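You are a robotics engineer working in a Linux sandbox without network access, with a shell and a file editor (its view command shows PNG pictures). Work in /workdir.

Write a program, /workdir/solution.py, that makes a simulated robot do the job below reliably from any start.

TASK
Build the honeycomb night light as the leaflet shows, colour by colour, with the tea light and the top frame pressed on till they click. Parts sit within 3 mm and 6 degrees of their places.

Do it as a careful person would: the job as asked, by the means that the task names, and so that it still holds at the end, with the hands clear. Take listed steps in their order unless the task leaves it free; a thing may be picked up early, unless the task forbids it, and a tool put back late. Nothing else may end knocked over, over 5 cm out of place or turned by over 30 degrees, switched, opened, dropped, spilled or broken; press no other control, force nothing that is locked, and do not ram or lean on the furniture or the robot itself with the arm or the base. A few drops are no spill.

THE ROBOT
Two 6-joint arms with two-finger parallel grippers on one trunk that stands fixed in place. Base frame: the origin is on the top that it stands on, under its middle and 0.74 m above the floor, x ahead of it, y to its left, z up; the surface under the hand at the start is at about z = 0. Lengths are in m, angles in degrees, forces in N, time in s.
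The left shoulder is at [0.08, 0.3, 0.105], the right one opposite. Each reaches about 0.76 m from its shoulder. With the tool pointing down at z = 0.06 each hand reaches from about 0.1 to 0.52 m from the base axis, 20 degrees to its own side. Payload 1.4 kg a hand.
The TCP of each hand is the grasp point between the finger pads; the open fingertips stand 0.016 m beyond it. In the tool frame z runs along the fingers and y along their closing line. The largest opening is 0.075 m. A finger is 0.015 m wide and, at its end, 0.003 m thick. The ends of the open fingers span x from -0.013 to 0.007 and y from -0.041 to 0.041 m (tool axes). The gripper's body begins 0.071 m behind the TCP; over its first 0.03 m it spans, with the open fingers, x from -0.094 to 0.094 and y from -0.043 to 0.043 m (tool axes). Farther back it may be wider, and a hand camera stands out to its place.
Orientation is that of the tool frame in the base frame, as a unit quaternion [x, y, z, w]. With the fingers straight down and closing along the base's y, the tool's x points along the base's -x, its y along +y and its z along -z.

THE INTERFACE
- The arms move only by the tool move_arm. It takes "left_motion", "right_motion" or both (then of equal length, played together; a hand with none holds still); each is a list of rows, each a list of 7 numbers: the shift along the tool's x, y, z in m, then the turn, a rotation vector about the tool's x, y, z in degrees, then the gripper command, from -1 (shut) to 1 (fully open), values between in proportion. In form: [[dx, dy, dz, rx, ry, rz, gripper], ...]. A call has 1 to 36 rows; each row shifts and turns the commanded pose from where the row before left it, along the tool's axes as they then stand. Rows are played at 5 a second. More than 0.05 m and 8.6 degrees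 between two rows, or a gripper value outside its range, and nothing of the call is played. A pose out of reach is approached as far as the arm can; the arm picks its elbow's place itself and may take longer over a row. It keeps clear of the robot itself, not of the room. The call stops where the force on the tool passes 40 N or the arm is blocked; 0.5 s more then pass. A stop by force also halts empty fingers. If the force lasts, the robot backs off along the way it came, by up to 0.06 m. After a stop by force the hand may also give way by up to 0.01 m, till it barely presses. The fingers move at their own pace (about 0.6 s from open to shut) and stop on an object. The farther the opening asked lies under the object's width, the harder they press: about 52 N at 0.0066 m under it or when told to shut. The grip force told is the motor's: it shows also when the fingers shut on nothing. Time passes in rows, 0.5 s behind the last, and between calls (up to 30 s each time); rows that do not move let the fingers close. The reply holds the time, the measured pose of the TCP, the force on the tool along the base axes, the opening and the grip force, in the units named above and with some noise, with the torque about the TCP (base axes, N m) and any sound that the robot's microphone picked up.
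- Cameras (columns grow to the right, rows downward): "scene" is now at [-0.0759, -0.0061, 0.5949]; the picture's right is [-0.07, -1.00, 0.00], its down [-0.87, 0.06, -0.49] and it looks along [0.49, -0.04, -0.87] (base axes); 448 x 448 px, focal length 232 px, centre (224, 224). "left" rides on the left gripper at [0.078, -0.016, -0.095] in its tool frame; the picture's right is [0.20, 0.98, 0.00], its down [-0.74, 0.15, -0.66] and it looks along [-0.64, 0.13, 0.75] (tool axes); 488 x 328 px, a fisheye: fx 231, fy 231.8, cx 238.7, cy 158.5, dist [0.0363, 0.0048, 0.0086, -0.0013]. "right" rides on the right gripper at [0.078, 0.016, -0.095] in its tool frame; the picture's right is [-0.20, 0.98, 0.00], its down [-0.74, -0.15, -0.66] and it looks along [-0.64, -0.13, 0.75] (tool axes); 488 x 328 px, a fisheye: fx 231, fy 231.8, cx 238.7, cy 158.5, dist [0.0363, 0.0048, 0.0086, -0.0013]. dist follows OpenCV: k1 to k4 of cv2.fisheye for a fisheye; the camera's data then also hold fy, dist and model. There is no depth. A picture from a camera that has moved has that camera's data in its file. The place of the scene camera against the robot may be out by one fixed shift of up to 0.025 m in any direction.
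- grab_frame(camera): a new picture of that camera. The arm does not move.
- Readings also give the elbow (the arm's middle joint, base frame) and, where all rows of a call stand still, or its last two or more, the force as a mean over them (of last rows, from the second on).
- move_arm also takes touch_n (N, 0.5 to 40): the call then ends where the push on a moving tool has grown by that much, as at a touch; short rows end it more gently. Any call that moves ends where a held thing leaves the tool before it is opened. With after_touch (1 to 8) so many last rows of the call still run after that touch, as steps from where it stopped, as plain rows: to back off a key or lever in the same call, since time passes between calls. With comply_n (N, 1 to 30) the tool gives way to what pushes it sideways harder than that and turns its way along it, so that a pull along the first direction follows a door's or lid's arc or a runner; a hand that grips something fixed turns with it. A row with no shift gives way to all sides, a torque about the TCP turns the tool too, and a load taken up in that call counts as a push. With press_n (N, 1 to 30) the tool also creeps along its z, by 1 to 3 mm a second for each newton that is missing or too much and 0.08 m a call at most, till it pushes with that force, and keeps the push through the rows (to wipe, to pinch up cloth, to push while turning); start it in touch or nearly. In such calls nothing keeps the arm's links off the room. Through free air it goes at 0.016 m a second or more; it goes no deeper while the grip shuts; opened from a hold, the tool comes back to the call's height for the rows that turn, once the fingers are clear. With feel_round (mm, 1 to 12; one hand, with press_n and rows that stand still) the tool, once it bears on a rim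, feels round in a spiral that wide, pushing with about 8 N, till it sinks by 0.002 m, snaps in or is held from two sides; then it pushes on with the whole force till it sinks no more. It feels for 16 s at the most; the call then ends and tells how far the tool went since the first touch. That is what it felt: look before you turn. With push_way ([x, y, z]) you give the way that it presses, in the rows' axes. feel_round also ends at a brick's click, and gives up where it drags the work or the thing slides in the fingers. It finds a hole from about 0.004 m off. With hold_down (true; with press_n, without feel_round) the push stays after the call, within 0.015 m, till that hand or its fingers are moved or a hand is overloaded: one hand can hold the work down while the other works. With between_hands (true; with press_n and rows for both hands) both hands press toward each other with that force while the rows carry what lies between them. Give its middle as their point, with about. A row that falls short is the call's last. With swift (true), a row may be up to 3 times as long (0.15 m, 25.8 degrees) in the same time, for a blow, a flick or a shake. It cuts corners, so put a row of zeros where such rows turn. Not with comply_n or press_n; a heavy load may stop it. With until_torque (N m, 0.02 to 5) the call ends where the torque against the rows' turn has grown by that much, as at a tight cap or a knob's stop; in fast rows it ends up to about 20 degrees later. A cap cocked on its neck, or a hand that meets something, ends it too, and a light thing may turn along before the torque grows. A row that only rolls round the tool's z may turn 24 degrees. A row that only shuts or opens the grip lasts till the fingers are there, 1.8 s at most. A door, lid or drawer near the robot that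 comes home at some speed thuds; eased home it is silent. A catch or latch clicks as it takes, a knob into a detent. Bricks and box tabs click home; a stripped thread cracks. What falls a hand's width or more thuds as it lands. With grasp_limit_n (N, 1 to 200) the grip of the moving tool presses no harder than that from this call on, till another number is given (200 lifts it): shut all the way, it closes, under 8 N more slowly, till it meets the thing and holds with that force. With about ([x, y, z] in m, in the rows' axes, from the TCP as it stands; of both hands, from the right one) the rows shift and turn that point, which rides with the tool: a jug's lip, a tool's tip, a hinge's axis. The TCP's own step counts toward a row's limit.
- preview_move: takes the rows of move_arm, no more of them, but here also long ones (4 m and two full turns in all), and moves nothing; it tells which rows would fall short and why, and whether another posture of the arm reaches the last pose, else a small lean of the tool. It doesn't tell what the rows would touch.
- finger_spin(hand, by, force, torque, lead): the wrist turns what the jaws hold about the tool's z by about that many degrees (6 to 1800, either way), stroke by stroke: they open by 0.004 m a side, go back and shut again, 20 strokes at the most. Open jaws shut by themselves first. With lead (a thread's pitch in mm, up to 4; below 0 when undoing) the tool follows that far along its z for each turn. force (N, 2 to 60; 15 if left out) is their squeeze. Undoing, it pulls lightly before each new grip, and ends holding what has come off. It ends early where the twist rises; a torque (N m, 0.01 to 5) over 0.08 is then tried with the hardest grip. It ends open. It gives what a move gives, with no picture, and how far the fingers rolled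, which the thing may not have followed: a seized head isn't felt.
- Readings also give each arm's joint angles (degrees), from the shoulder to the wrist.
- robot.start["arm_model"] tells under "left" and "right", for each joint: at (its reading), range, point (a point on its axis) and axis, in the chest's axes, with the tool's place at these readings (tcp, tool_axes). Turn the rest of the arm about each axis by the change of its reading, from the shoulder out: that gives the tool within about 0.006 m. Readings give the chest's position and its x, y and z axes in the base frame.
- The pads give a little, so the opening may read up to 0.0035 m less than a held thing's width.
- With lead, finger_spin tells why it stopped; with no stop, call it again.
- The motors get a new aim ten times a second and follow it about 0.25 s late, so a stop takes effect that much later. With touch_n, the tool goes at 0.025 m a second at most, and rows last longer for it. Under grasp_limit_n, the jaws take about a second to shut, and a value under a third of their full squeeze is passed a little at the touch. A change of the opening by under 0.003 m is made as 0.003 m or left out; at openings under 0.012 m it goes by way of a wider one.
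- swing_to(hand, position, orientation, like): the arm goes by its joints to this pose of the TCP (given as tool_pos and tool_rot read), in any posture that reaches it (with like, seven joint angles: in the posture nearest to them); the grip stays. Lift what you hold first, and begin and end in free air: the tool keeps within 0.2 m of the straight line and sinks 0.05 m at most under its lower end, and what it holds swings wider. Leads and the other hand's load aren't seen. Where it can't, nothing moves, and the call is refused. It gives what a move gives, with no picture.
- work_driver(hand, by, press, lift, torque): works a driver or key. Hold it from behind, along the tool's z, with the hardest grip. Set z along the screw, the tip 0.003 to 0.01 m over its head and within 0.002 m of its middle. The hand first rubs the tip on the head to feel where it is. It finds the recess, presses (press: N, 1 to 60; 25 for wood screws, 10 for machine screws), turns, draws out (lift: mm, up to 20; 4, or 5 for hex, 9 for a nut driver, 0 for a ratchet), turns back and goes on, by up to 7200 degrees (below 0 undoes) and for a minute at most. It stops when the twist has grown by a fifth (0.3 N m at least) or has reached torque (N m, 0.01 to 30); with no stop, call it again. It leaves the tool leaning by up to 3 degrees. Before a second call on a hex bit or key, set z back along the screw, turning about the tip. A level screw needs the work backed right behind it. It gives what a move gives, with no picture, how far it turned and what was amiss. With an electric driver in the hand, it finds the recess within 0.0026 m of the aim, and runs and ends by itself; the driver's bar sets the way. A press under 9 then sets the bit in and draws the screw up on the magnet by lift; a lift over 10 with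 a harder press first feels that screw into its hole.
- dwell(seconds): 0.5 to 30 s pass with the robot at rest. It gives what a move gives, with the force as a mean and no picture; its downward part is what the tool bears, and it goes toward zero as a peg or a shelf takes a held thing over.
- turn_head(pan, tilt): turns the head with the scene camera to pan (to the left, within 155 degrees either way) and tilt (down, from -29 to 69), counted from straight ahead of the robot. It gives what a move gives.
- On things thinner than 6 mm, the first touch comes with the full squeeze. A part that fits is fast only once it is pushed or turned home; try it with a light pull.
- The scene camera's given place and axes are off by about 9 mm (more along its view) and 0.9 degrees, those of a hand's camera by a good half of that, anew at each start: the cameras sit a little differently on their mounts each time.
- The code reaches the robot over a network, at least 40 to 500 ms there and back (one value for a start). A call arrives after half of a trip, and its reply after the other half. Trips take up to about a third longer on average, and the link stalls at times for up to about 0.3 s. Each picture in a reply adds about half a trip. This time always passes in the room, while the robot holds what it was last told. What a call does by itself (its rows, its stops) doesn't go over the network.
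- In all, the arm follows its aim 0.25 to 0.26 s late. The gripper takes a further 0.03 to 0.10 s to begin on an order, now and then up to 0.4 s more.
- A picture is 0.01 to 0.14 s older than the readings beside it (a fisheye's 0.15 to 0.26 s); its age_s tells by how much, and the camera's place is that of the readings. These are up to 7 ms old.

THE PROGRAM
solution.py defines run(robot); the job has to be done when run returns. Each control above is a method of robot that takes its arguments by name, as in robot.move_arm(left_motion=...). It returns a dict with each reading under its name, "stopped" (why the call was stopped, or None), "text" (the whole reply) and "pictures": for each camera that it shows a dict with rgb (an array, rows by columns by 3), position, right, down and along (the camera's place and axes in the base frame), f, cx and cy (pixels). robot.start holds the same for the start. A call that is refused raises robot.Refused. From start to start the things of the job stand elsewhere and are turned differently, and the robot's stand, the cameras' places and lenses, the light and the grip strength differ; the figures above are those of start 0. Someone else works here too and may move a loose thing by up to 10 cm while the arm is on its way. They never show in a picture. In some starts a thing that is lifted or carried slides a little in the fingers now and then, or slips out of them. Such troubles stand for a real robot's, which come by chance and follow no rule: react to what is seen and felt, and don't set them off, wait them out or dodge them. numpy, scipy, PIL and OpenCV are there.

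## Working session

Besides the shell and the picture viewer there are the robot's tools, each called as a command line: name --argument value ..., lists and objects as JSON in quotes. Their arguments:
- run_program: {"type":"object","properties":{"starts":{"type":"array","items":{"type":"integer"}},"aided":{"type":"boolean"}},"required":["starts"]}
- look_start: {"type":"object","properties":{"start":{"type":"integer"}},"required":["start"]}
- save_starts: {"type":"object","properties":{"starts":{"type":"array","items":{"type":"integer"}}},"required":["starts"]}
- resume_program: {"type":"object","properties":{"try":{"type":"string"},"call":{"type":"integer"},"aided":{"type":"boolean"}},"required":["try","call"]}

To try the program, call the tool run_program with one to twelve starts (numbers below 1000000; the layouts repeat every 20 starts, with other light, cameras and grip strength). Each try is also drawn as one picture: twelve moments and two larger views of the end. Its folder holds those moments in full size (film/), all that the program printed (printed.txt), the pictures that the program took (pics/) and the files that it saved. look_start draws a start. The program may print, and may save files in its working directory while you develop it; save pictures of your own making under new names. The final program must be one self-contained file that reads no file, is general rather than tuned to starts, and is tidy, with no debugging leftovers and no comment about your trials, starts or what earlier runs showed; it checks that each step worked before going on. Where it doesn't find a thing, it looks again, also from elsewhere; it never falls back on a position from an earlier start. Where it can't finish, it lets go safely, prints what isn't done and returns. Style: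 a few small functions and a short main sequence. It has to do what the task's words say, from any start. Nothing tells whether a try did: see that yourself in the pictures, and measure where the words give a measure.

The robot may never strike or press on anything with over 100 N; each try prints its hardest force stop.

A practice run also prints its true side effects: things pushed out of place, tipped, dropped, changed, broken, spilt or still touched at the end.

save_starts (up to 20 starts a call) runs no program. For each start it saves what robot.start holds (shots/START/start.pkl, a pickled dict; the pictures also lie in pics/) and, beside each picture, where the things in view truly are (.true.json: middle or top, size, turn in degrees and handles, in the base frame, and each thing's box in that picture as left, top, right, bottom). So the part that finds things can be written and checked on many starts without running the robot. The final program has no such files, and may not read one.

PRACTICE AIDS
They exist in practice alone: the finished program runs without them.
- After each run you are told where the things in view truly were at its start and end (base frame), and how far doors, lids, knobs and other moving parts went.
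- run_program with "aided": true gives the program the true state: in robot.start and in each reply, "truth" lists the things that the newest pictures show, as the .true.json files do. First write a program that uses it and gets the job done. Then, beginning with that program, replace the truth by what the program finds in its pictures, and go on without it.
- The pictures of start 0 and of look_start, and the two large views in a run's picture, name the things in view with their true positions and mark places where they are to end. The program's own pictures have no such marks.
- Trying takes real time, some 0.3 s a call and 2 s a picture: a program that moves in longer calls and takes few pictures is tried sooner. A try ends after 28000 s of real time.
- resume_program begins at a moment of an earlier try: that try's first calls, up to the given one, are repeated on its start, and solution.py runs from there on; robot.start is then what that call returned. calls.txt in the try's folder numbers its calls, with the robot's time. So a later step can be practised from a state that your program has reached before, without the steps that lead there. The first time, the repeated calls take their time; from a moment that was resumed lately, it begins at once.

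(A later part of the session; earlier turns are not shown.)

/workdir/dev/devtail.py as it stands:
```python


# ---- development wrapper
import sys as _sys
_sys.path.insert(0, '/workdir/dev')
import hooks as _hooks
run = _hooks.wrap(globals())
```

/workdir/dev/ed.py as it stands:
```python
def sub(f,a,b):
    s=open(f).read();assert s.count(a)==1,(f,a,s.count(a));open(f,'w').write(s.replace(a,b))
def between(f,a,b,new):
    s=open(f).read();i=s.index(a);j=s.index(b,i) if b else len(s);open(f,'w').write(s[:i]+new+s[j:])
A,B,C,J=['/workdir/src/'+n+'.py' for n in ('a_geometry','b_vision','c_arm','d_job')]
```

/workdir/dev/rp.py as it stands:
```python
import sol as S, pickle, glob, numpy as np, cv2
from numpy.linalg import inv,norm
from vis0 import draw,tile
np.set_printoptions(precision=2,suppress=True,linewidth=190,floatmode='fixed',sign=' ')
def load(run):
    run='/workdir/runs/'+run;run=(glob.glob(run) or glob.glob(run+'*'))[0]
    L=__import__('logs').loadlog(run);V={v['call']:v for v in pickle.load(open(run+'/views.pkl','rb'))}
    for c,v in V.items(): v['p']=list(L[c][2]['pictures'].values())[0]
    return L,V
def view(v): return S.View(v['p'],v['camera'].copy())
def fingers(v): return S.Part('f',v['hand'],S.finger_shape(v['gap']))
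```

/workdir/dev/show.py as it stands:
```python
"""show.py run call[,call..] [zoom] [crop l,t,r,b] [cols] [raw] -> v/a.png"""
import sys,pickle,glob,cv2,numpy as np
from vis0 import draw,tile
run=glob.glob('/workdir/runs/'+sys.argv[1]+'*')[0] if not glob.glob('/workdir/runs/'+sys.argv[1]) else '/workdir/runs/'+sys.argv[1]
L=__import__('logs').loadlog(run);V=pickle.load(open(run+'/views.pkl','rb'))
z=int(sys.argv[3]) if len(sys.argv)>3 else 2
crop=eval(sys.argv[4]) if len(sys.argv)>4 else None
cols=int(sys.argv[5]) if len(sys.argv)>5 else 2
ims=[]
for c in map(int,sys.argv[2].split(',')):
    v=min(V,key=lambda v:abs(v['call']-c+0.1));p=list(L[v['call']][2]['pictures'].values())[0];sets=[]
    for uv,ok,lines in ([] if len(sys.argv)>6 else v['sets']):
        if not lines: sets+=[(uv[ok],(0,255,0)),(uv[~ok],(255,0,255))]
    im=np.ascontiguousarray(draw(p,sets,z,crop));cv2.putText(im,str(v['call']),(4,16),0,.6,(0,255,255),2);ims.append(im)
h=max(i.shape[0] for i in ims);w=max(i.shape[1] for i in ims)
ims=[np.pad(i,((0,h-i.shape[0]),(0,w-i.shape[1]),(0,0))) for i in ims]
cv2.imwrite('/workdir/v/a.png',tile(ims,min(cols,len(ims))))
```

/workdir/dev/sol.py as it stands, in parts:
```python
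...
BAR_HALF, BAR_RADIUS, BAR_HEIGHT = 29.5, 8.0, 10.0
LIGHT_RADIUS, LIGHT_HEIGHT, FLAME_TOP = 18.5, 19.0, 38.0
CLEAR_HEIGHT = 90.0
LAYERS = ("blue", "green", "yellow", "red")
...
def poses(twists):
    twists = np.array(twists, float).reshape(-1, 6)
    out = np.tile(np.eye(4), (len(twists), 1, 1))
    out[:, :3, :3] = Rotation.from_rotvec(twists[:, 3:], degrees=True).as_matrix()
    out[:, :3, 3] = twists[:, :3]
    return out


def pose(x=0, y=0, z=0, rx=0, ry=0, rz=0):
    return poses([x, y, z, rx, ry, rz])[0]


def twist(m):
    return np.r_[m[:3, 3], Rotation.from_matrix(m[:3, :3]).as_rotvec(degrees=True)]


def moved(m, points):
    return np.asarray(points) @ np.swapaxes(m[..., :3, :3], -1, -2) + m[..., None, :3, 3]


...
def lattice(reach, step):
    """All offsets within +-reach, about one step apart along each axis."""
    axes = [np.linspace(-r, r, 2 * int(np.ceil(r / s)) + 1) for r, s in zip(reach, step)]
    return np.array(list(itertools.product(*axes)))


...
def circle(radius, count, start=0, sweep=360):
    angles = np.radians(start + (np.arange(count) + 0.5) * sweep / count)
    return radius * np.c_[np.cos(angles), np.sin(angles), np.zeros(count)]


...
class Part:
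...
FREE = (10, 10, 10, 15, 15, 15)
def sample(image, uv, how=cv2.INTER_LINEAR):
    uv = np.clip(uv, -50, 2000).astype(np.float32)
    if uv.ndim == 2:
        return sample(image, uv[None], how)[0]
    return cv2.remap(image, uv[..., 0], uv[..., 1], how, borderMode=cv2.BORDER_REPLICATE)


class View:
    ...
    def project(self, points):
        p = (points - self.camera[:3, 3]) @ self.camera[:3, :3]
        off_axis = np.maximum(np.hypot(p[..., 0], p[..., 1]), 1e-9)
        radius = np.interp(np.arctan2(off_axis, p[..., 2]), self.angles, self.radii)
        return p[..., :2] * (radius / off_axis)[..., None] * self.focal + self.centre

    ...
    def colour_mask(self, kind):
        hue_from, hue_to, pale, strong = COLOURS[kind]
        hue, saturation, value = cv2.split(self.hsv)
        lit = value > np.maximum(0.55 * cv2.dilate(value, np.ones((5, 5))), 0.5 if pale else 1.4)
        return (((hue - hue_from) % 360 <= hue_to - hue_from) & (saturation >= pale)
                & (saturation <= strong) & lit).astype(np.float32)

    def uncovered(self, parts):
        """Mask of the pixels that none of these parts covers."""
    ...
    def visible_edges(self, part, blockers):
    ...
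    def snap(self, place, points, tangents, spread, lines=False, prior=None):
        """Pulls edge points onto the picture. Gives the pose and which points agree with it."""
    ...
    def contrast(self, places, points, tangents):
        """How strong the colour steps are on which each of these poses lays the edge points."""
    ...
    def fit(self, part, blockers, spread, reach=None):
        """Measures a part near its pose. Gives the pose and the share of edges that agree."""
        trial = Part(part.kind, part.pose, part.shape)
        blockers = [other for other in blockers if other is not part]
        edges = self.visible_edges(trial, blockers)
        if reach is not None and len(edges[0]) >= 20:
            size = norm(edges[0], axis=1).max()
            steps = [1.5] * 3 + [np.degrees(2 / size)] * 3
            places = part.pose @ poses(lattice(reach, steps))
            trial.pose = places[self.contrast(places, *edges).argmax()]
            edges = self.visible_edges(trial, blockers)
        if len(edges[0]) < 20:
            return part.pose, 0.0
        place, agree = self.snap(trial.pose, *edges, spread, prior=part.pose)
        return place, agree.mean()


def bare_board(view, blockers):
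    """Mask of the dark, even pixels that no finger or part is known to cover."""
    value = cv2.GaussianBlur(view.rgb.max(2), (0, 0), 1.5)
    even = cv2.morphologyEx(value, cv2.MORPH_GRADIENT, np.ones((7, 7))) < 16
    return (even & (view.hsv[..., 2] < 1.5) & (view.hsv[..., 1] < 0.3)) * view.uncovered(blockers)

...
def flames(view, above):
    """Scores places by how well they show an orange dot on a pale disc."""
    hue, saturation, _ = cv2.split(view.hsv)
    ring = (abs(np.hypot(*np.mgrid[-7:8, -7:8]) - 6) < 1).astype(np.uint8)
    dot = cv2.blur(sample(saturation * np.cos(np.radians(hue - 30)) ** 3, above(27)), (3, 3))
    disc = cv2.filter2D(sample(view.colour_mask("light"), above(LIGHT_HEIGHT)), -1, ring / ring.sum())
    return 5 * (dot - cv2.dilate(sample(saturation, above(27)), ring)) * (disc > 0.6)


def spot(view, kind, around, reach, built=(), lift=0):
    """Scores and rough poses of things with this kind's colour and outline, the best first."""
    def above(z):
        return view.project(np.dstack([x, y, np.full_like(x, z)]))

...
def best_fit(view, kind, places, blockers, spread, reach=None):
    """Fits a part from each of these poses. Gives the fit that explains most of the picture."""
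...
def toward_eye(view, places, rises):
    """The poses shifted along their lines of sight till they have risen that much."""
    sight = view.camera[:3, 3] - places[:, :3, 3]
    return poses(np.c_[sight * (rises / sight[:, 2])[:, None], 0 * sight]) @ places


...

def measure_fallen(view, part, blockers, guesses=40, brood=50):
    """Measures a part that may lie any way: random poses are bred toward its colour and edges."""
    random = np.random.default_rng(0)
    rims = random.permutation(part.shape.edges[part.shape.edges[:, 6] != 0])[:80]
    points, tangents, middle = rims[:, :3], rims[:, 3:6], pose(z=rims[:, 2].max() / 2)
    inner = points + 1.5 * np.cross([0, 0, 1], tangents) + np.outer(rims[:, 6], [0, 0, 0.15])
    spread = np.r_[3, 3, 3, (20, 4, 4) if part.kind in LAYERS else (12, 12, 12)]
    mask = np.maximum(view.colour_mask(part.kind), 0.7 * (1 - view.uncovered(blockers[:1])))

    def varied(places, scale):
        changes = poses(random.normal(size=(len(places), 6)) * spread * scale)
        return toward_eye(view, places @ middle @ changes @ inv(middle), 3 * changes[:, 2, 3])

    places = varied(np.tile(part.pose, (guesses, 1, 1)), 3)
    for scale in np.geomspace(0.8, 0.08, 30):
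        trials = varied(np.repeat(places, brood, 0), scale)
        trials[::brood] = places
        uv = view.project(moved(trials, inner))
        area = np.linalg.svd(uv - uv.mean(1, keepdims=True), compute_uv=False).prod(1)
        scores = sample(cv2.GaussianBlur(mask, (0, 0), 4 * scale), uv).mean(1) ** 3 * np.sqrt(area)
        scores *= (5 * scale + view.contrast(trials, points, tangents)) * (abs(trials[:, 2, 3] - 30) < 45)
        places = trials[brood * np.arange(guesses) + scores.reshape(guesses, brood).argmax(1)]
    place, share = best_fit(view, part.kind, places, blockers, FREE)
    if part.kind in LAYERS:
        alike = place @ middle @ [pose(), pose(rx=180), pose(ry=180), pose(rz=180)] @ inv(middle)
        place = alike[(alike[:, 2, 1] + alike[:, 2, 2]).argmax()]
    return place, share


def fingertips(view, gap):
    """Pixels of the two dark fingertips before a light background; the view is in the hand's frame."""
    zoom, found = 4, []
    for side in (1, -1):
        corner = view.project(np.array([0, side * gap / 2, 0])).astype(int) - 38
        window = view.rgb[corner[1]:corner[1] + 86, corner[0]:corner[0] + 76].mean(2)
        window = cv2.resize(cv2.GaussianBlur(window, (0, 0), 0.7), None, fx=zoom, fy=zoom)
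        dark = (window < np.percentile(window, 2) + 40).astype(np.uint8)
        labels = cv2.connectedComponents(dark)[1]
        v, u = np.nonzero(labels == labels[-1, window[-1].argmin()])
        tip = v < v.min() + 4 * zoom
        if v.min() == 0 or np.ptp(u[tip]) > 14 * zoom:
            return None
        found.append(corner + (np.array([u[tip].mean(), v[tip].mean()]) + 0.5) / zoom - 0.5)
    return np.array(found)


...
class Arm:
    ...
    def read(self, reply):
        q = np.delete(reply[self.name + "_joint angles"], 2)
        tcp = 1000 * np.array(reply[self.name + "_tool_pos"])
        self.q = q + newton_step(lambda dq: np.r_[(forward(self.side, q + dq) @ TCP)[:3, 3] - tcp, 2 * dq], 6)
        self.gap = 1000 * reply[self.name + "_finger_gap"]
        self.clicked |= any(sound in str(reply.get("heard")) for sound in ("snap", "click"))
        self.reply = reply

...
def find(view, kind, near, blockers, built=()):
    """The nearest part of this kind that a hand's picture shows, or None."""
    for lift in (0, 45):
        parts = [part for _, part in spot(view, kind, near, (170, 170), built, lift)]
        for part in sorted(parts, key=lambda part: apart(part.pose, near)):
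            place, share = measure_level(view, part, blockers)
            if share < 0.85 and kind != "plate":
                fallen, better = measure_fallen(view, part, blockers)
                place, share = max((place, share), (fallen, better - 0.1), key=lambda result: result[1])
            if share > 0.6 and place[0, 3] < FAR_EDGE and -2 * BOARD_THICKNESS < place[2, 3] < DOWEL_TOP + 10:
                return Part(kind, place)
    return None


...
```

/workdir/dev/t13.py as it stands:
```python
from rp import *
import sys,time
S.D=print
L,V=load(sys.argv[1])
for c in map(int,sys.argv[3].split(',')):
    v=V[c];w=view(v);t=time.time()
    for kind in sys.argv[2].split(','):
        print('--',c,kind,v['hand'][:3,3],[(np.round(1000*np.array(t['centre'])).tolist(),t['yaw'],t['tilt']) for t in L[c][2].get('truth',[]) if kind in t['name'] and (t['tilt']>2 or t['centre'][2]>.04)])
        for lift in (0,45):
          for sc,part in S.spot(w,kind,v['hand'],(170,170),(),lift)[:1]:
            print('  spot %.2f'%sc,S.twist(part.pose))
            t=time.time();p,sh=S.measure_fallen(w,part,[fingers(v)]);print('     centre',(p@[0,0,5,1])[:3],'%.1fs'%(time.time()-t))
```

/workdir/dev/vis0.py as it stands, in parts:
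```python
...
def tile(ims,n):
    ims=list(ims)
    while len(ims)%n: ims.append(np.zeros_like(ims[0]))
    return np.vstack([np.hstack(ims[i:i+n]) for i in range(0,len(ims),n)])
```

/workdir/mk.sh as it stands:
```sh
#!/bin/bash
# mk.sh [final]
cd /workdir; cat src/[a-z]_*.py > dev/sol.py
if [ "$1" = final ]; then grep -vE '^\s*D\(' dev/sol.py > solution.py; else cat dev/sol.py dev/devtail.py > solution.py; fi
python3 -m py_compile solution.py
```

View /workdir/v/a.png

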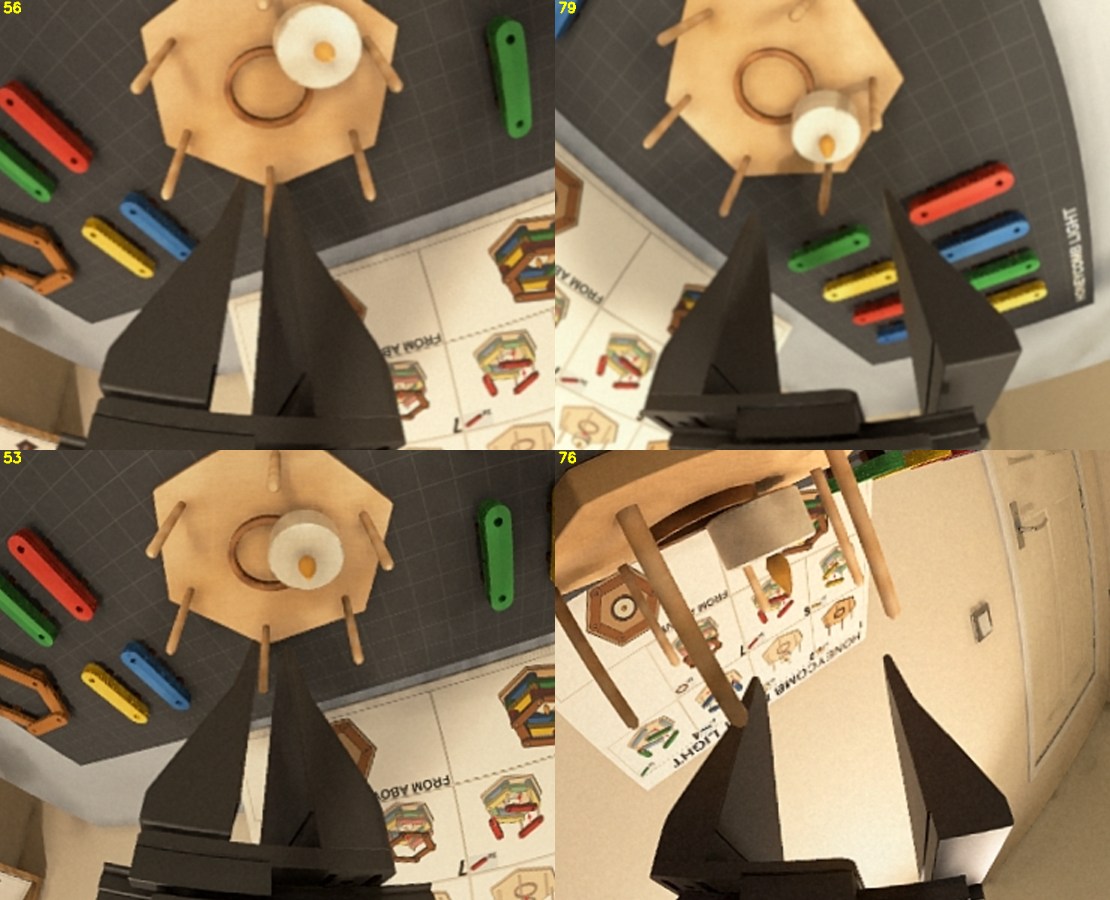

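```bash
cd /workdir && f(){ awk -F'[# ]' -v a=$2 -v b=$3 '$2>=a && $2<=b' runs/020_start$1/dbg.txt | cut -c1-130; python3 dev/moves.py 020_start$1 $2 $3 held; }; f 58 305 342; f 50 308 362 | grep -v track;  f 41 200 385 | grep -v "track\|  plate"
```

```text
#307 scene yellow [(0.96, [-52.0, 192.0])]
#307 costs [[4.0]] 0 0
#309 measure yellow [-42.18 193.17  -0.00  -0.00   0.00  -0.32] [(53, 100), (22, 67)]
#309 plan left lean 10 31.0 heading -0 -90
#311     track 1.00 1.00 [ 0.32  0.16 -0.42  0.58 -0.08  0.00]
#313     track 1.00 0.97 [ 0.73  0.09 -0.80 -0.51 -0.39 -0.04]
#322     steer 8 [-4.28  1.21 -0.06]
#322 TROUBLE the fingers do not line up with the yellow part
#327 scene yellow [(0.97, [-54.0, 192.0])]
#327 costs [[4.0]] 0 0
#329 measure yellow [-42.25 193.21  -0.00   0.00   0.00  -0.31] [(47, 100), (19, 61)]
#329 plan left lean 10 31.0 heading -0 -90
#331     track 0.94 0.94 [ 0.75  0.07 -0.88 -0.55 -0.50 -0.02]
#333     track 0.94 0.96 [ 0.42  0.06 -0.49 -0.28 -0.21 -0.02]
#342     steer 8 [-4.01  1.83 -0.01]
#342 TROUBLE the fingers do not line up with the yellow part
== /workdir/runs/020_start58
#310 scene green [(0.93, [-62.0, 138.0])]
#310 costs [[1.0]] 0 0
#312 measure green [-58.32 139.06  -0.00  -0.00   0.00   0.03] [(50, 100), (17, 60)]
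#312 plan left lean 7 24.0 heading 0 -90
#324     steer 8 [-0.73 -0.09 -0.01]
#328 TROUBLE the grip missed the green part
#334     plate 0.80 [-21.70 -10.23   0.73]
#334   seated 0.33 [ 0.00 -0.00 -0.56  0.04  0.26 -0.03] [-1.50 -0.49  0.86]
#337 scene green [(0.93, [-62.0, 138.0])]
#339 measure green [-58.49 139.07  -0.00  -0.00   0.00   0.13] [(37, 93), (16, 62)]
#341 costs [[1.0]] 0 0
#343 measure green [-58.42 139.09  -0.00  -0.00   0.00   0.03] [(50, 100), (21, 66)]
#343 plan left lean 7 24.0 heading 0 -90
#356     steer 8 [-1.74  0.53 -0.17]
#360 TROUBLE the grip missed the green part
== /workdir/runs/020_start50
#204   seated 0.52 [  0.00   0.00  28.39   0.04   0.52   0.02] [-1.16  0.11 -0.01]
#215     steer 8 [-1.05 -0.44  0.00]
#220    press False 8 [-0.8, -0.6, 3.1] [ 0.38  0.11 -0.89]
#223   seated 0.51 [-0.03 -0.05 15.15  0.68 -0.98  0.01] [10.44 -4.02  0.40]
#231     steer 5 [-0.61  0.04  0.00]
#236    press False 8 [0.8, 0.8, 3.8] [-0.04  0.30 -0.18]
#239   seated 0.54 [-0.01 -0.05 24.61  0.79 -0.06  0.06] [11.81 -4.18  1.20]
#247     steer 5 [-0.75  0.27 -0.00]
#252    press False 8 [-1.3, -0.7, 4.3] [ 0.07 -0.22 -0.87]
#254 TROUBLE the green part does not go home
#258   seated 0.45 [ 0.00  0.01 20.64 -0.14 -0.15 -0.15] [13.63 -2.08  3.21]
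#261 scene green [(0.97, [54.0, 142.0]), (0.86, [-44.0, -98.0])]
#263 measure green [ 51.99 135.06   7.00  -0.00   0.00  -0.11] [(47, 100), (15, 58)]
#265 costs [[1.0, 25.0]] 0 0
#267 measure green [ 51.99 135.00   7.00  -0.00   0.00  -0.13] [(52, 100), (20, 64)]
#267 plan left lean 7 31.0 heading -0 -90
#271     steer 0 [ 0.00  0.28 -0.05]
#274   closed gap 15.0 [-0.25 -0.49 -0.09  0.09  0.16  0.06]
#276   over [ 0.60  1.41 59.32  0.07 -0.07  0.29]
#278   hover 1.3 [-1.07  0.27  4.77  0.38 -0.45  0.02]
#283     steer 5 [-0.31  0.00  0.05]
#284   hover 0.9 [ 0.48 -0.64  4.78  0.00 -0.88 -0.06]
#285     steer 1 [-0.01 -0.20 -0.02]
#286   hover 0.5 [ 0.25 -0.28  4.88  0.16 -0.85 -0.06]
#288   dipped [-0.12 -0.23 -6.15 -0.78  0.53 -0.04]
#292   seated 0.75 [-0.02  0.05 -1.05 -0.70 -0.50  0.21] [ 12.80   0.10   2.64]
#295 scene green [(0.86, [-44.0, -98.0])]
#295 costs [[1.0]] 0 0
#297 measure green [-38.55 -96.13  -0.00   0.00   0.00  -8.99] [(47, 98), (16, 57)]
#297 plan right lean 7 31.0 heading -9 30
#310     steer 8 [-3.05 -2.15  0.05]
#310 TROUBLE the fingers do not line up with the green part
#315 scene green [(0.9, [-46.0, -98.0])]
#315 costs [[1.0]] 0 0
#317 measure green [-38.54 -96.12  -0.00   0.00   0.00  -8.96] [(51, 100), (17, 56)]
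#317 plan right lean 7 31.0 heading -9 30
#330     steer 8 [-3.02 -2.12 -0.03]
#330 TROUBLE the fingers do not line up with the green part
#335 scene green [(0.89, [-46.0, -98.0])]
#337 measure green [-38.60 -96.05  -0.00   0.00   0.00  -8.99] [(43, 96), (22, 70)]
#339 costs [[1.0]] 0 0
#341 measure green [-38.52 -96.09  -0.00   0.00   0.00  -8.98] [(46, 96), (19, 60)]
#341 plan right lean 7 31.0 heading -9 30
#354     steer 8 [-1.61 -2.44  0.03]
#358 TROUBLE the grip missed the green part
#363 scene green [(0.86, [-46.0, -98.0])]
#363 costs [[1.0]] 0 0
#365 measure green [-38.56 -96.07  -0.00   0.00   0.00  -8.87] [(50, 100), (19, 63)]
#365 plan right lean 7 31.0 heading -9 30
#378     steer 8 [-2.74 -2.02  0.00]
#382 TROUBLE the grip missed the green part
== /workdir/runs/020_start41
222 373.3 green drilled bar [368  48  42 -29   0] -> [378  42  42 -31   0]  [[1.0, 0.8, 0.8]]
222 373.3 dowelled hexagon plate [344   7  51 -89   0] -> [354   1  51 -91   0]  [[1.0, 0.8, 0.8]]
222 373.3 battery tea light [ 344    7   46 -122    0] -> [ 354    1   46 -124    0]  [[1.0, 0.8, 0.8]]
222 373.3 blue drilled bar [320  48  32  31   0] -> [331  42  32  29   0]  [[1.0, 0.8, 0.8]]
222 373.3 blue drilled bar [392   8  32  91   0] -> [401   0  32  89   0]  [[1.0, 0.8, 0.8]]
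222 373.3 blue drilled bar [321 -34  32 -29   0] -> [330 -40  32 -31   0]  [[1.0, 0.8, 0.8]]
275 467.4 green drilled bar [397 129  31  -1   0] -> [311   1 101 -87   0] held [[0.3, 1.0, -0.4]]
277 469.6 green drilled bar [311   1 101 -87   0] -> [309   2  92 -88   1] held [[0.3, -0.7, -1.2]]
287 480.4 green drilled bar [309   1  92 -88   1] -> [309   1  81 -88   1] held [[1.0, -0.9, 0.6]]
289 484.0 green drilled bar [309   1  81 -88   1] -> [308   4  45 -88   0] held [[0.9, -1.4, -0.2]]
```

```bash
cd /workdir && for a in "58 309,313" "50 312,316" "41 297,301"; do set -- $a; python3 dev/show.py 020_start$1 $2 3 "(150,30,330,200)" 2 raw; cp v/a.png v/s$1.png; done; python3 -c "
import cv2,numpy as np
cv2.imwrite('v/a.png',cv2.resize(np.vstack([cv2.imread(f'v/s{k}.png') for k in (58,50,41)]),None,fx=.7,fy=.7))"; cat > /tmp/a.py <<'E'
import sys;sys.path.insert(0,'/workdir/dev')
from rp import *
for run,a,b,arm in (('58',310,323,'left'),('50',313,329,'left'),('41',342,359,'right')):
    L,V=load('020_start'+run)
    for c in range(a,b):
        r=L[c][2]
        if c in V: print(run,c,'hand',S.twist(V[c]['hand']))
        elif c<a+7 or c>b-5: print(run,c,r[arm+'_tool_pos'],r[arm+'_force'],r[arm+'_finger_gap'],r[arm+'_joint angles'])
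E
python3 /tmp/a.py
```

```text
58 310 [0.2937, 0.1909, 0.0578] [0.3, -0.2, -0.1] 0.0309 [22.1, -0.5, 0.0, 119.7, 51.8, 90.7, 20.0]
58 311 hand [-46.59 191.08  25.67  -0.24 -10.03  -0.23]
58 312 [0.2945, 0.1933, 0.0417] [-2.4, 0.3, 6.4] 0.0309 [21.6, 1.0, 0.0, 122.1, 48.4, 90.6, 19.3]
58 313 hand [-45.53 193.73   9.95  -0.20  -9.63  -0.42]
58 314 [0.2945, 0.1932, 0.0421] [-0.8, -0.3, 1.0] 0.0309 [21.6, 0.9, 0.0, 122.0, 48.4, 90.6, 19.3]
58 315 [0.2946, 0.1926, 0.0421] [0.3, 0.5, 0.7] 0.0309 [21.7, 0.9, 0.0, 122.0, 48.4, 90.6, 19.3]
58 316 [0.2948, 0.1929, 0.0421] [-0.4, -0.9, 0.3] 0.0309 [21.7, 0.9, 0.0, 122.0, 48.4, 90.6, 19.3]
58 319 [0.2953, 0.1925, 0.0424] [-0.6, 1.0, -0.5] 0.0309 [21.8, 0.9, 0.0, 122.0, 48.3, 90.8, 19.3]
58 320 [0.2959, 0.1933, 0.0424] [1.2, 0.0, 0.1] 0.0309 [21.6, 0.9, 0.0, 122.0, 48.2, 90.8, 19.3]
58 321 [0.296, 0.1931, 0.0425] [0.7, -0.1, -0.1] 0.0309 [21.6, 0.9, 0.0, 122.0, 48.2, 90.7, 19.3]
58 322 [0.2961, 0.1929, 0.0424] [-0.6, 0.0, 0.5] 0.0309 [21.6, 0.9, 0.0, 122.0, 48.2, 90.7, 19.3]
50 313 [0.2701, 0.0806, 0.0581] [0.9, -0.3, -0.1] 0.024 [43.8, 9.9, 0.0, 108.2, 55.6, 95.6, 41.6]
50 314 hand [-59.62 137.28  24.88  -0.06  -7.06   0.18]
50 315 [0.2714, 0.0785, 0.0524] [0.5, 0.7, 9.3] 0.0238 [43.5, 9.8, 0.0, 109.6, 53.2, 94.7, 40.8]
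50 316 hand [-57.40 135.52  20.10  -1.55  -7.18  -0.12]
50 317 [0.272, 0.0788, 0.0533] [-0.5, -0.2, 3.5] 0.024 [43.4, 9.7, 0.0, 109.6, 53.3, 94.6, 40.7]
50 318 [0.2719, 0.0787, 0.0534] [-0.1, 0.5, 1.6] 0.024 [43.4, 9.7, 0.0, 109.5, 53.3, 94.6, 40.7]
50 319 [0.2719, 0.0786, 0.0535] [-0.2, 0.5, 0.9] 0.024 [43.4, 9.7, 0.0, 109.5, 53.3, 94.6, 40.7]
50 325 [0.2731, 0.0779, 0.0523] [-1.5, 1.9, 10.0] 0.0238 [43.4, 11.3, 0.0, 107.9, 54.7, 94.7, 40.7]
50 326 [0.2736, 0.0776, 0.0523] [-0.6, 2.9, 11.7] 0.0238 [43.3, 12.9, 0.0, 106.1, 56.6, 94.5, 40.7]
50 327 [0.2741, 0.0774, 0.0526] [1.1, 1.0, 12.8] 0.0238 [43.1, 14.6, 0.0, 104.0, 58.6, 94.3, 40.6]
50 328 [0.2742, 0.0761, 0.0509] [-0.1, 0.3, -0.6] 0.0 [43.1, 14.9, 0.0, 104.1, 58.3, 93.9, 40.6]
41 342 [0.2996, -0.0996, 0.06] [0.6, 0.0, 0.2] 0.031 [35.0, 12.0, 0.0, 105.6, 57.1, 91.7, 45.3]
41 343 hand [-39.54 -97.52  25.42  -0.64  -6.98  -8.91]
41 344 [0.2996, -0.0989, 0.054] [1.2, 0.7, 10.4] 0.0311 [35.1, 12.2, 0.0, 106.8, 55.5, 91.7, 45.3]
41 345 hand [-39.25 -97.24  20.25  -0.41  -7.23  -8.91]
41 346 [0.3, -0.0993, 0.0548] [-0.4, -0.7, 2.5] 0.0311 [35.1, 12.1, 0.0, 106.7, 55.6, 91.7, 45.3]
41 347 [0.2999, -0.0992, 0.0549] [0.8, -1.0, 2.5] 0.0311 [35.0, 12.1, 0.0, 106.7, 55.6, 91.6, 45.3]
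41 348 [0.2998, -0.0988, 0.055] [0.6, 0.0, 1.1] 0.0311 [35.1, 12.1, 0.0, 106.7, 55.6, 91.5, 45.3]
41 355 [0.3024, -0.0969, 0.0535] [-1.9, -0.9, 9.5] 0.0311 [35.1, 13.6, 0.0, 105.2, 56.4, 91.6, 45.3]
41 356 [0.3026, -0.0964, 0.0531] [-0.9, -1.2, 11.2] 0.0311 [35.2, 15.1, 0.0, 103.5, 58.1, 91.6, 45.3]
41 357 [0.303, -0.0961, 0.0526] [0.5, -1.0, 11.1] 0.0311 [35.2, 16.8, 0.0, 101.6, 60.1, 91.5, 45.3]
41 358 [0.3028, -0.0985, 0.0519] [-1.2, -0.7, -1.0] 0.0 [35.1, 16.7, 0.0, 101.8, 60.2, 92.0, 45.1]
```

View /workdir/v/a.png

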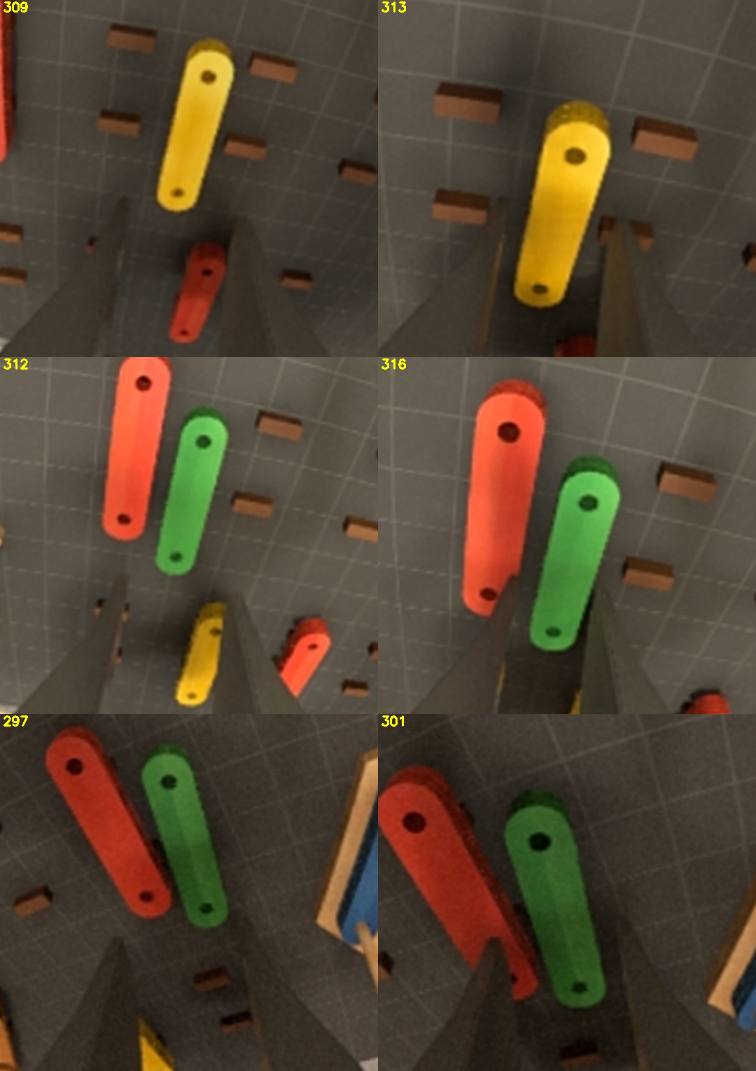

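```bash
cd /workdir && cat > /tmp/a.py <<'E'
import sys;sys.path.insert(0,'/workdir/dev')
from rp import *
S.D=lambda *a:None
for run in sorted(glob.glob('/workdir/runs/015_*')+glob.glob('/workdir/runs/020_*')):
    L,V=load(run.split('/')[-1])
    v=[v for v in V.values() if any(f['kind']=='light' and f['out'][1]>.6 for f in v.get('fits',[]))][-1]
    if 'camera' not in v: continue
    P=max((f['out'] for f in v['fits'] if f['kind']=='light'),key=lambda o:o[1])[0];w=view(v)
    g=lambda pts:S.sample(w.hsv,w.project(S.moved(P,pts)),cv2.INTER_NEAREST)
    print(run[-11:],'top',np.percentile(g(S.circle(15,30)+[0,0,19])[:,1],[10,50,90]),'plate',np.percentile(g(S.circle(42,30))[:,1],[10,50,90]),'flame',g(np.array([[0,0,z] for z in (26,29,32)])).T[:2].ravel())
E
python3 /tmp/a.py
```

```text
015_start20 top [ 0.04  0.13  0.15] plate [ 0.36  0.40  0.46] flame [ 35.77  35.73  35.91   0.70   0.71   0.70]
015_start22 top [ 0.11  0.24  0.24] plate [ 0.22  0.26  0.33] flame [ 60.45  60.17  59.98   0.47   0.48   0.47]
015_start23 top [ 0.04  0.06  0.09] plate [ 0.28  0.35  0.43] flame [ 38.76  39.21  38.96   0.66   0.65   0.66]
015_start24 top [ 0.06  0.10  0.14] plate [ 0.32  0.42  0.45] flame [ 36.55  36.98  36.96   0.69   0.70   0.71]
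015_start25 top [ 0.06  0.08  0.12] plate [ 0.33  0.40  0.45] flame [ 36.71  37.14  36.95   0.70   0.70   0.71]
015_start27 top [ 0.06  0.09  0.13] plate [ 0.33  0.40  0.45] flame [ 36.42  37.10  37.26   0.70   0.69   0.68]
015_start31 top [ 0.06  0.10  0.13] plate [ 0.31  0.37  0.46] flame [ 35.74  35.90  35.60   0.69   0.70   0.69]
015_start32 top [ 0.05  0.07  0.10] plate [ 0.29  0.37  0.44] flame [ 37.50  37.95  37.85   0.69   0.69   0.68]
015_start34 top [ 0.09  0.11  0.14] plate [ 0.26  0.33  0.43] flame [ 41.16  43.65  41.72   0.64   0.63   0.66]
015_start37 top [ 0.04  0.07  0.10] plate [ 0.31  0.37  0.45] flame [ 37.02  37.21  37.25   0.69   0.69   0.68]
015_start38 top [ 0.05  0.08  0.09] plate [ 0.30  0.36  0.45] flame [ 37.99  38.50  38.32   0.68   0.66   0.65]
015_start39 top [ 0.04  0.06  0.09] plate [ 0.32  0.37  0.45] flame [ 37.06  37.40  38.14   0.67   0.68   0.68]
020_start41 top [ 0.05  0.07  0.12] plate [ 0.30  0.38  0.44] flame [ 37.61  37.88  38.20   0.69   0.68   0.67]
020_start43 top [ 0.04  0.06  0.11] plate [ 0.33  0.40  0.45] flame [ 36.77  36.99  37.19   0.69   0.69   0.67]
020_start46 top [ 0.03  0.05  0.10] plate [ 0.31  0.37  0.43] flame [ 36.30  36.88  36.97   0.69   0.69   0.68]
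020_start48 top [ 0.03  0.12  0.14] plate [ 0.35  0.39  0.46] flame [ 35.68  35.72  35.63   0.69   0.69   0.69]
020_start49 top [ 0.06  0.22  0.31] plate [ 0.01  0.35  0.45] flame [ 54.88  48.43  41.37   0.08   0.10   0.16]
020_start50 top [ 0.10  0.15  0.18] plate [ 0.35  0.41  0.48] flame [ 35.13  35.31  35.16   0.71   0.72   0.71]
020_start53 top [ 0.03  0.07  0.12] plate [ 0.34  0.40  0.45] flame [ 36.18  36.26  36.06   0.69   0.69   0.69]
020_start55 top [ 0.03  0.05  0.09] plate [ 0.38  0.41  0.45] flame [ 34.31  35.09  35.38   0.69   0.71   0.71]
020_start56 top [ 0.03  0.09  0.12] plate [ 0.35  0.39  0.44] flame [ 36.36  36.83  36.69   0.69   0.70   0.68]
020_start58 top [ 0.04  0.06  0.10] plate [ 0.30  0.37  0.46] flame [ 37.42  37.90  37.89   0.68   0.67   0.66]
```

```bash
cd /workdir && PYTHONPATH=dev python3 - <<'E'
from ed import *
sub(B,'''        place, agree = self.snap(trial.pose, *edges, spread, prior=part.pose)
        return place, agree.mean()
''','''        place, agree = self.snap(trial.pose, *edges, spread, prior=part.pose)
        return place, agree.mean()

    def tint(self, part, blockers):
        """Share of the part's visible rim that has the part's colour."""
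        points, tangents = self.visible_edges(part, blockers)
        uv = self.project(moved(part.pose, points + 1.5 * np.cross([0, 0, 1], tangents)))
        return sample(self.colour_mask(part.kind), uv).mean() if len(uv) else 0.0
''')
sub(B,'''        scores *= (5 * scale + view.contrast(trials, points, tangents)) * (abs(trials[:, 2, 3] - 30) < 45)
''','''        scores *= 5 * scale + view.contrast(trials, points, tangents)
        scores *= (abs(trials[:, 2, 3] - 30) < 45) & ((trials[:, 2, 2] > 0.7) | (part.kind in LAYERS))
''')
E
./mk.sh; cat > /tmp/a.py <<'E'
import sys;sys.path.insert(0,'/workdir/dev')
from rp import *
S.D=print
for run,cs in (('49',(56,73,75,79)),('55',(53,72,101,105))):
    L,V=load('020_start'+run)
    for c in cs:
        v=V[c];w=view(v);pl=[b for f in v['fits'] for b in f['blockers'] if b[0]=='plate'][0]
        sp=S.spot(w,'light',v['hand'],(170,170))
        print('--',run,c,[(round(float(s),2),p.pose[:2,3].round().tolist()) for s,p in sp])
        if sp: S.measure_fallen(w,sp[0][1],[fingers(v),S.Part(*pl)])
S.D=lambda *a:0
import collections
T=collections.defaultdict(list)
for run in sorted(glob.glob('/workdir/runs/015_start[23][29]')+glob.glob('/workdir/runs/020_*')):
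    L,V=load(run.split('/')[-1])
    for c,v in V.items():
        fs=[f for f in v.get('fits',[]) if list(f['a'][0])==[0.1, 0.1, 3, 1, 1, 0.3]]
        if not fs: continue
        f=max(fs,key=lambda f:f['out'][1]);w=view(v)
        T[f['kind']].append((round(float(f['out'][1]),2),round(float(w.tint(S.Part(f['kind'],f['out'][0]),[fingers(v)])),2)))
for k in T: print(k,' '.join('%d/%d'%(100*a,100*b) for a,b in sorted(T[k])))
E
python3 /tmp/a.py | cut -c1-420
```

```text
-- 49 56 [(1.72, [-30.0, 46.0]), (0.53, [144.0, -22.0])]
measure light [-31.11  38.59  18.53 -31.95  -4.51  68.68] [(18, 63), (16, 74), (7, 56), (7, 55), (6, 40), (5, 42), (5, 34), (5, 28)]
-- 49 73 []
-- 49 75 [(0.53, [-25.0, 57.0])]
measure light [-31.58  43.58   9.49  -8.09   0.16  35.65] [(31, 80), (31, 78), (30, 77), (29, 77), (28, 76), (28, 76), (28, 76), (27, 78)]
-- 49 79 [(1.99, [-31.0, 49.0]), (0.33, [21.0, 35.0])]
measure light [-41.72  34.17  29.74   1.19 -10.55  -0.24] [(16, 56), (12, 53), (12, 49), (11, 55), (11, 52), (11, 45), (10, 47), (10, 47)]
-- 55 53 [(2.44, [7.0, 9.0]), (0.36, [-5.0, -57.0])]
measure light [-12.26  19.87  54.73 -26.09 -22.73  56.24] [(13, 52), (12, 63), (12, 61), (12, 50), (11, 59), (8, 47), (8, 38), (7, 37)]
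-- 55 72 [(1.18, [13.0, 22.0]), (0.25, [-49.0, 12.0])]
measure light [  0.34  11.61  12.05   0.30  -0.46 -21.07] [(29, 85), (29, 84), (29, 83), (28, 85), (28, 85), (28, 83), (27, 82), (25, 81)]
-- 55 101 [(2.02, [3.0, 22.0]), (0.67, [197.0, 126.0]), (0.4, [43.0, 10.0])]
measure light [  0.53  10.29  24.19  19.85 -37.40  62.40] [(24, 82), (21, 69), (20, 77), (19, 65), (12, 43), (10, 48), (9, 47), (9, 40)]
-- 55 105 [(1.23, [8.0, 20.0]), (0.28, [38.0, -40.0])]
measure light [  3.60   9.65  22.19  -0.25 -46.21  48.28] [(34, 83), (33, 80), (32, 79), (30, 77), (29, 76), (28, 72), (26, 75), (25, 69)]
light 20/65 24/75 27/84 27/87 27/90 27/90 28/59 28/92 30/59 30/79 30/86 31/91 32/56 33/55 33/83 35/55 35/60 36/69 66/100 68/98 70/100 71/99 71/100 72/100 72/100 73/99 73/100 73/100 73/100 74/99 74/100 75/99 76/99 76/100 77/100 77/100 78/100 78/100 80/100 80/100 87/97 89/90
blue 27/4 28/0 31/0 74/28 75/18 75/28 78/19 78/26 78/31 78/35 79/22 79/25 80/22 80/23 80/24 80/25 80/25 80/27 80/30 82/26 84/31 86/26 86/27 86/31 86/32 88/27 88/28 88/28 88/30 88/30 90/22 90/27 90/28 92/31 94/28 94/31 96/28 96/31 98/28
green 25/0 28/0 31/0 31/0 33/0 43/0 45/0 51/0 52/0 54/0 69/48 70/46 71/37 71/44 73/42 73/44 75/42 75/42 75/43 75/43 75/44 75/45 75/46 77/45 77/46 77/46 78/48 79/42 79/45 79/46 80/44 80/45 80/47 81/44 81/45 81/46 81/46 81/48 82/43 82/46 82/48 85/45 85/45 86/44 86/44 86/45
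yellow 36/0 38/1 41/1 43/1 44/1 68/52 69/49 69/52 69/62 72/54 72/55 73/54 75/53 77/52 79/51 79/52 81/51 85/52 85/54 87/51 87/56 88/52 88/52 88/54 89/55 90/52 90/55 91/53 91/62 92/50 92/52 92/54 92/54 92/56 94/55 94/55 94/56 96/51 96/53 96/53 96/54
red 24/0 36/0 40/0 44/54 65/52 74/47 80/45 81/46 81/47 83/48 83/48 83/49 84/50 85/47 85/48 85/48 85/49 87/43 87/46 87/48 87/49 87/50 89/42 89/45 89/46 89/48 89/49 90/39 91/45 91/46 91/47 91/49 91/51 92/43 92/46 92/47 92/48 93/47 94/49 96/47
frame 19/26 21/6 31/6 34/7 69/75 69/83 72/84 73/88 76/82 76/83 77/82 77/83 78/83 78/84 79/78 79/80 79/85 80/77 80/86 81/79 81/82 81/82 81/82 82/85 83/83 84/84
```

```bash
cd /workdir && PYTHONPATH=dev python3 - <<'E'
from ed import *
between(B,'def measure_fallen(','def fingertips(','''def swayed_poses(view, light):
    """Likely poses of a tea light whose flame stays where it was spotted."""
    changes, flame = lattice([2, 2, 9, 32, 32, 0], [2, 2, 3, 4, 4, 1]), pose(z=FLAME_MIDDLE)
    places = light.pose @ flame @ poses(changes * [1, 1, 0, 1, 1, 0])
    places = toward_eye(view, places, changes[:, 2] + 7) @ inv(flame)
    return places[np.argsort(-view.contrast(places, *view.visible_edges(light, [])))[:20]]


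def bred_poses(view, part, fingers, count=40, brood=50):
    """Likely poses of a bar or the frame: random ones, bred toward its colour and edges."""
    random, middle = np.random.default_rng(0), pose(z=BAR_HEIGHT / 2)
    rims = random.permutation(part.shape.edges[part.shape.edges[:, 6] != 0])[:80]
    points, tangents = rims[:, :3], rims[:, 3:6]
    inner = points + 1.5 * np.cross([0, 0, 1], tangents) + np.outer(rims[:, 6], [0, 0, 0.15])
    spread = np.r_[3, 3, 3, (20, 4, 4) if part.kind in LAYERS else (12, 12, 12)]
    mask = np.maximum(view.colour_mask(part.kind), 0.7 * (1 - view.uncovered([fingers])))

    def varied(places, scale):
        changes = poses(random.normal(size=(len(places), 6)) * spread * scale)
        return toward_eye(view, places @ middle @ changes @ inv(middle), 3 * changes[:, 2, 3])

    places = varied(np.tile(part.pose, (count, 1, 1)), 3)
    for scale in np.geomspace(0.8, 0.08, 30):
        trials = varied(np.repeat(places, brood, 0), scale)
        trials[::brood] = places
        uv = view.project(moved(trials, inner))
        area = np.linalg.svd(uv - uv.mean(1, keepdims=True), compute_uv=False).prod(1)
        scores = sample(cv2.GaussianBlur(mask, (0, 0), 4 * scale), uv).mean(1) ** 3 * np.sqrt(area)
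        scores *= 5 * scale + view.contrast(trials, points, tangents)
        scores *= (abs(trials[:, 2, 3] - 30) < 45) & ((trials[:, 2, 2] > 0.6) | (part.kind in LAYERS))
        places = trials[brood * np.arange(count) + scores.reshape(count, brood).argmax(1)]
    return places


def measure_fallen(view, part, fingers, plate):
    """Measures a roughly known part that may lie at any height and tilt."""
    places = swayed_poses(view, part) if part.kind == "light" else bred_poses(view, part, fingers)
    place, share = best_fit(view, part.kind, places, [fingers, plate], FREE)
    if part.kind in LAYERS:
        alike = place @ [pose(), pose(rz=180), pose(z=BAR_HEIGHT, rx=180), pose(z=BAR_HEIGHT, ry=180)]
        place = alike[(alike[:, 2, 1] + alike[:, 2, 2]).argmax()]
    return place, share


''')
sub(A,'LIGHT_RADIUS, LIGHT_HEIGHT, FLAME_TOP = 18.5, 19.0, 38.0','LIGHT_RADIUS, LIGHT_HEIGHT, FLAME_MIDDLE, FLAME_TOP = 18.5, 19.0, 27.0, 38.0')
s=open(B).read().replace('above(27)','above(FLAME_MIDDLE)');open(B,'w').write(s)
sub(J,'measure_fallen(view, part, blockers)','measure_fallen(view, part, *blockers)')
E
./mk.sh; sed -i 's/S.measure_fallen(w,part,\[fingers(v)\])/S.measure_fallen(w,part,fingers(v),fingers(v))/' dev/t13.py; sed -i 's/\[fingers(v),S.Part(\*pl)\]/fingers(v),S.Part(*pl)/; /^S.D=lambda \*a:0/,$d' /tmp/a.py; python3 /tmp/a.py | cut -c1-200
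```

```text
-- 49 56 [(1.72, [-30.0, 46.0]), (0.53, [144.0, -22.0])]
measure light [-32.24  41.71   9.75 -10.19  -2.98   0.52] [(48, 97), (47, 96), (46, 96), (46, 95), (46, 95), (44, 95), (43, 91), (42, 92)]
-- 49 73 []
-- 49 75 [(0.53, [-25.0, 57.0])]
measure light [-31.65  43.45   9.65  -7.64  -2.32  -1.23] [(30, 77), (29, 77), (29, 76), (29, 76), (29, 76), (28, 78), (28, 76), (28, 76)]
-- 49 79 [(1.99, [-31.0, 49.0]), (0.33, [21.0, 35.0])]
measure light [-31.92  42.76   8.94  -8.97  -2.95   1.64] [(54, 94), (53, 95), (19, 61), (15, 55), (14, 52), (12, 60), (11, 63), (10, 57)]
-- 55 53 [(2.44, [7.0, 9.0]), (0.36, [-5.0, -57.0])]
measure light [ 0.19 10.74 11.56 -0.03 -0.62 -6.23] [(63, 100), (63, 100), (62, 100), (61, 100), (61, 100), (61, 100), (61, 100), (60, 100)]
-- 55 72 [(1.18, [13.0, 22.0]), (0.25, [-49.0, 12.0])]
measure light [ 0.46 11.68 11.88  0.14 -0.54  0.65] [(31, 86), (29, 85), (29, 83), (28, 81), (28, 81), (25, 81), (24, 80), (24, 80)]
-- 55 101 [(2.02, [3.0, 22.0]), (0.67, [197.0, 126.0]), (0.4, [43.0, 10.0])]
measure light [-0.49 11.84 11.58  0.23 -0.05 -1.30] [(56, 100), (52, 97), (51, 95), (51, 95), (51, 95), (51, 95), (51, 95), (50, 97)]
-- 55 105 [(1.23, [8.0, 20.0]), (0.28, [38.0, -40.0])]
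measure light [ 0.11 11.53 11.64  0.05 -0.56 10.76] [(59, 98), (59, 98), (59, 98), (59, 98), (58, 98), (55, 95), (54, 97), (54, 97)]
```

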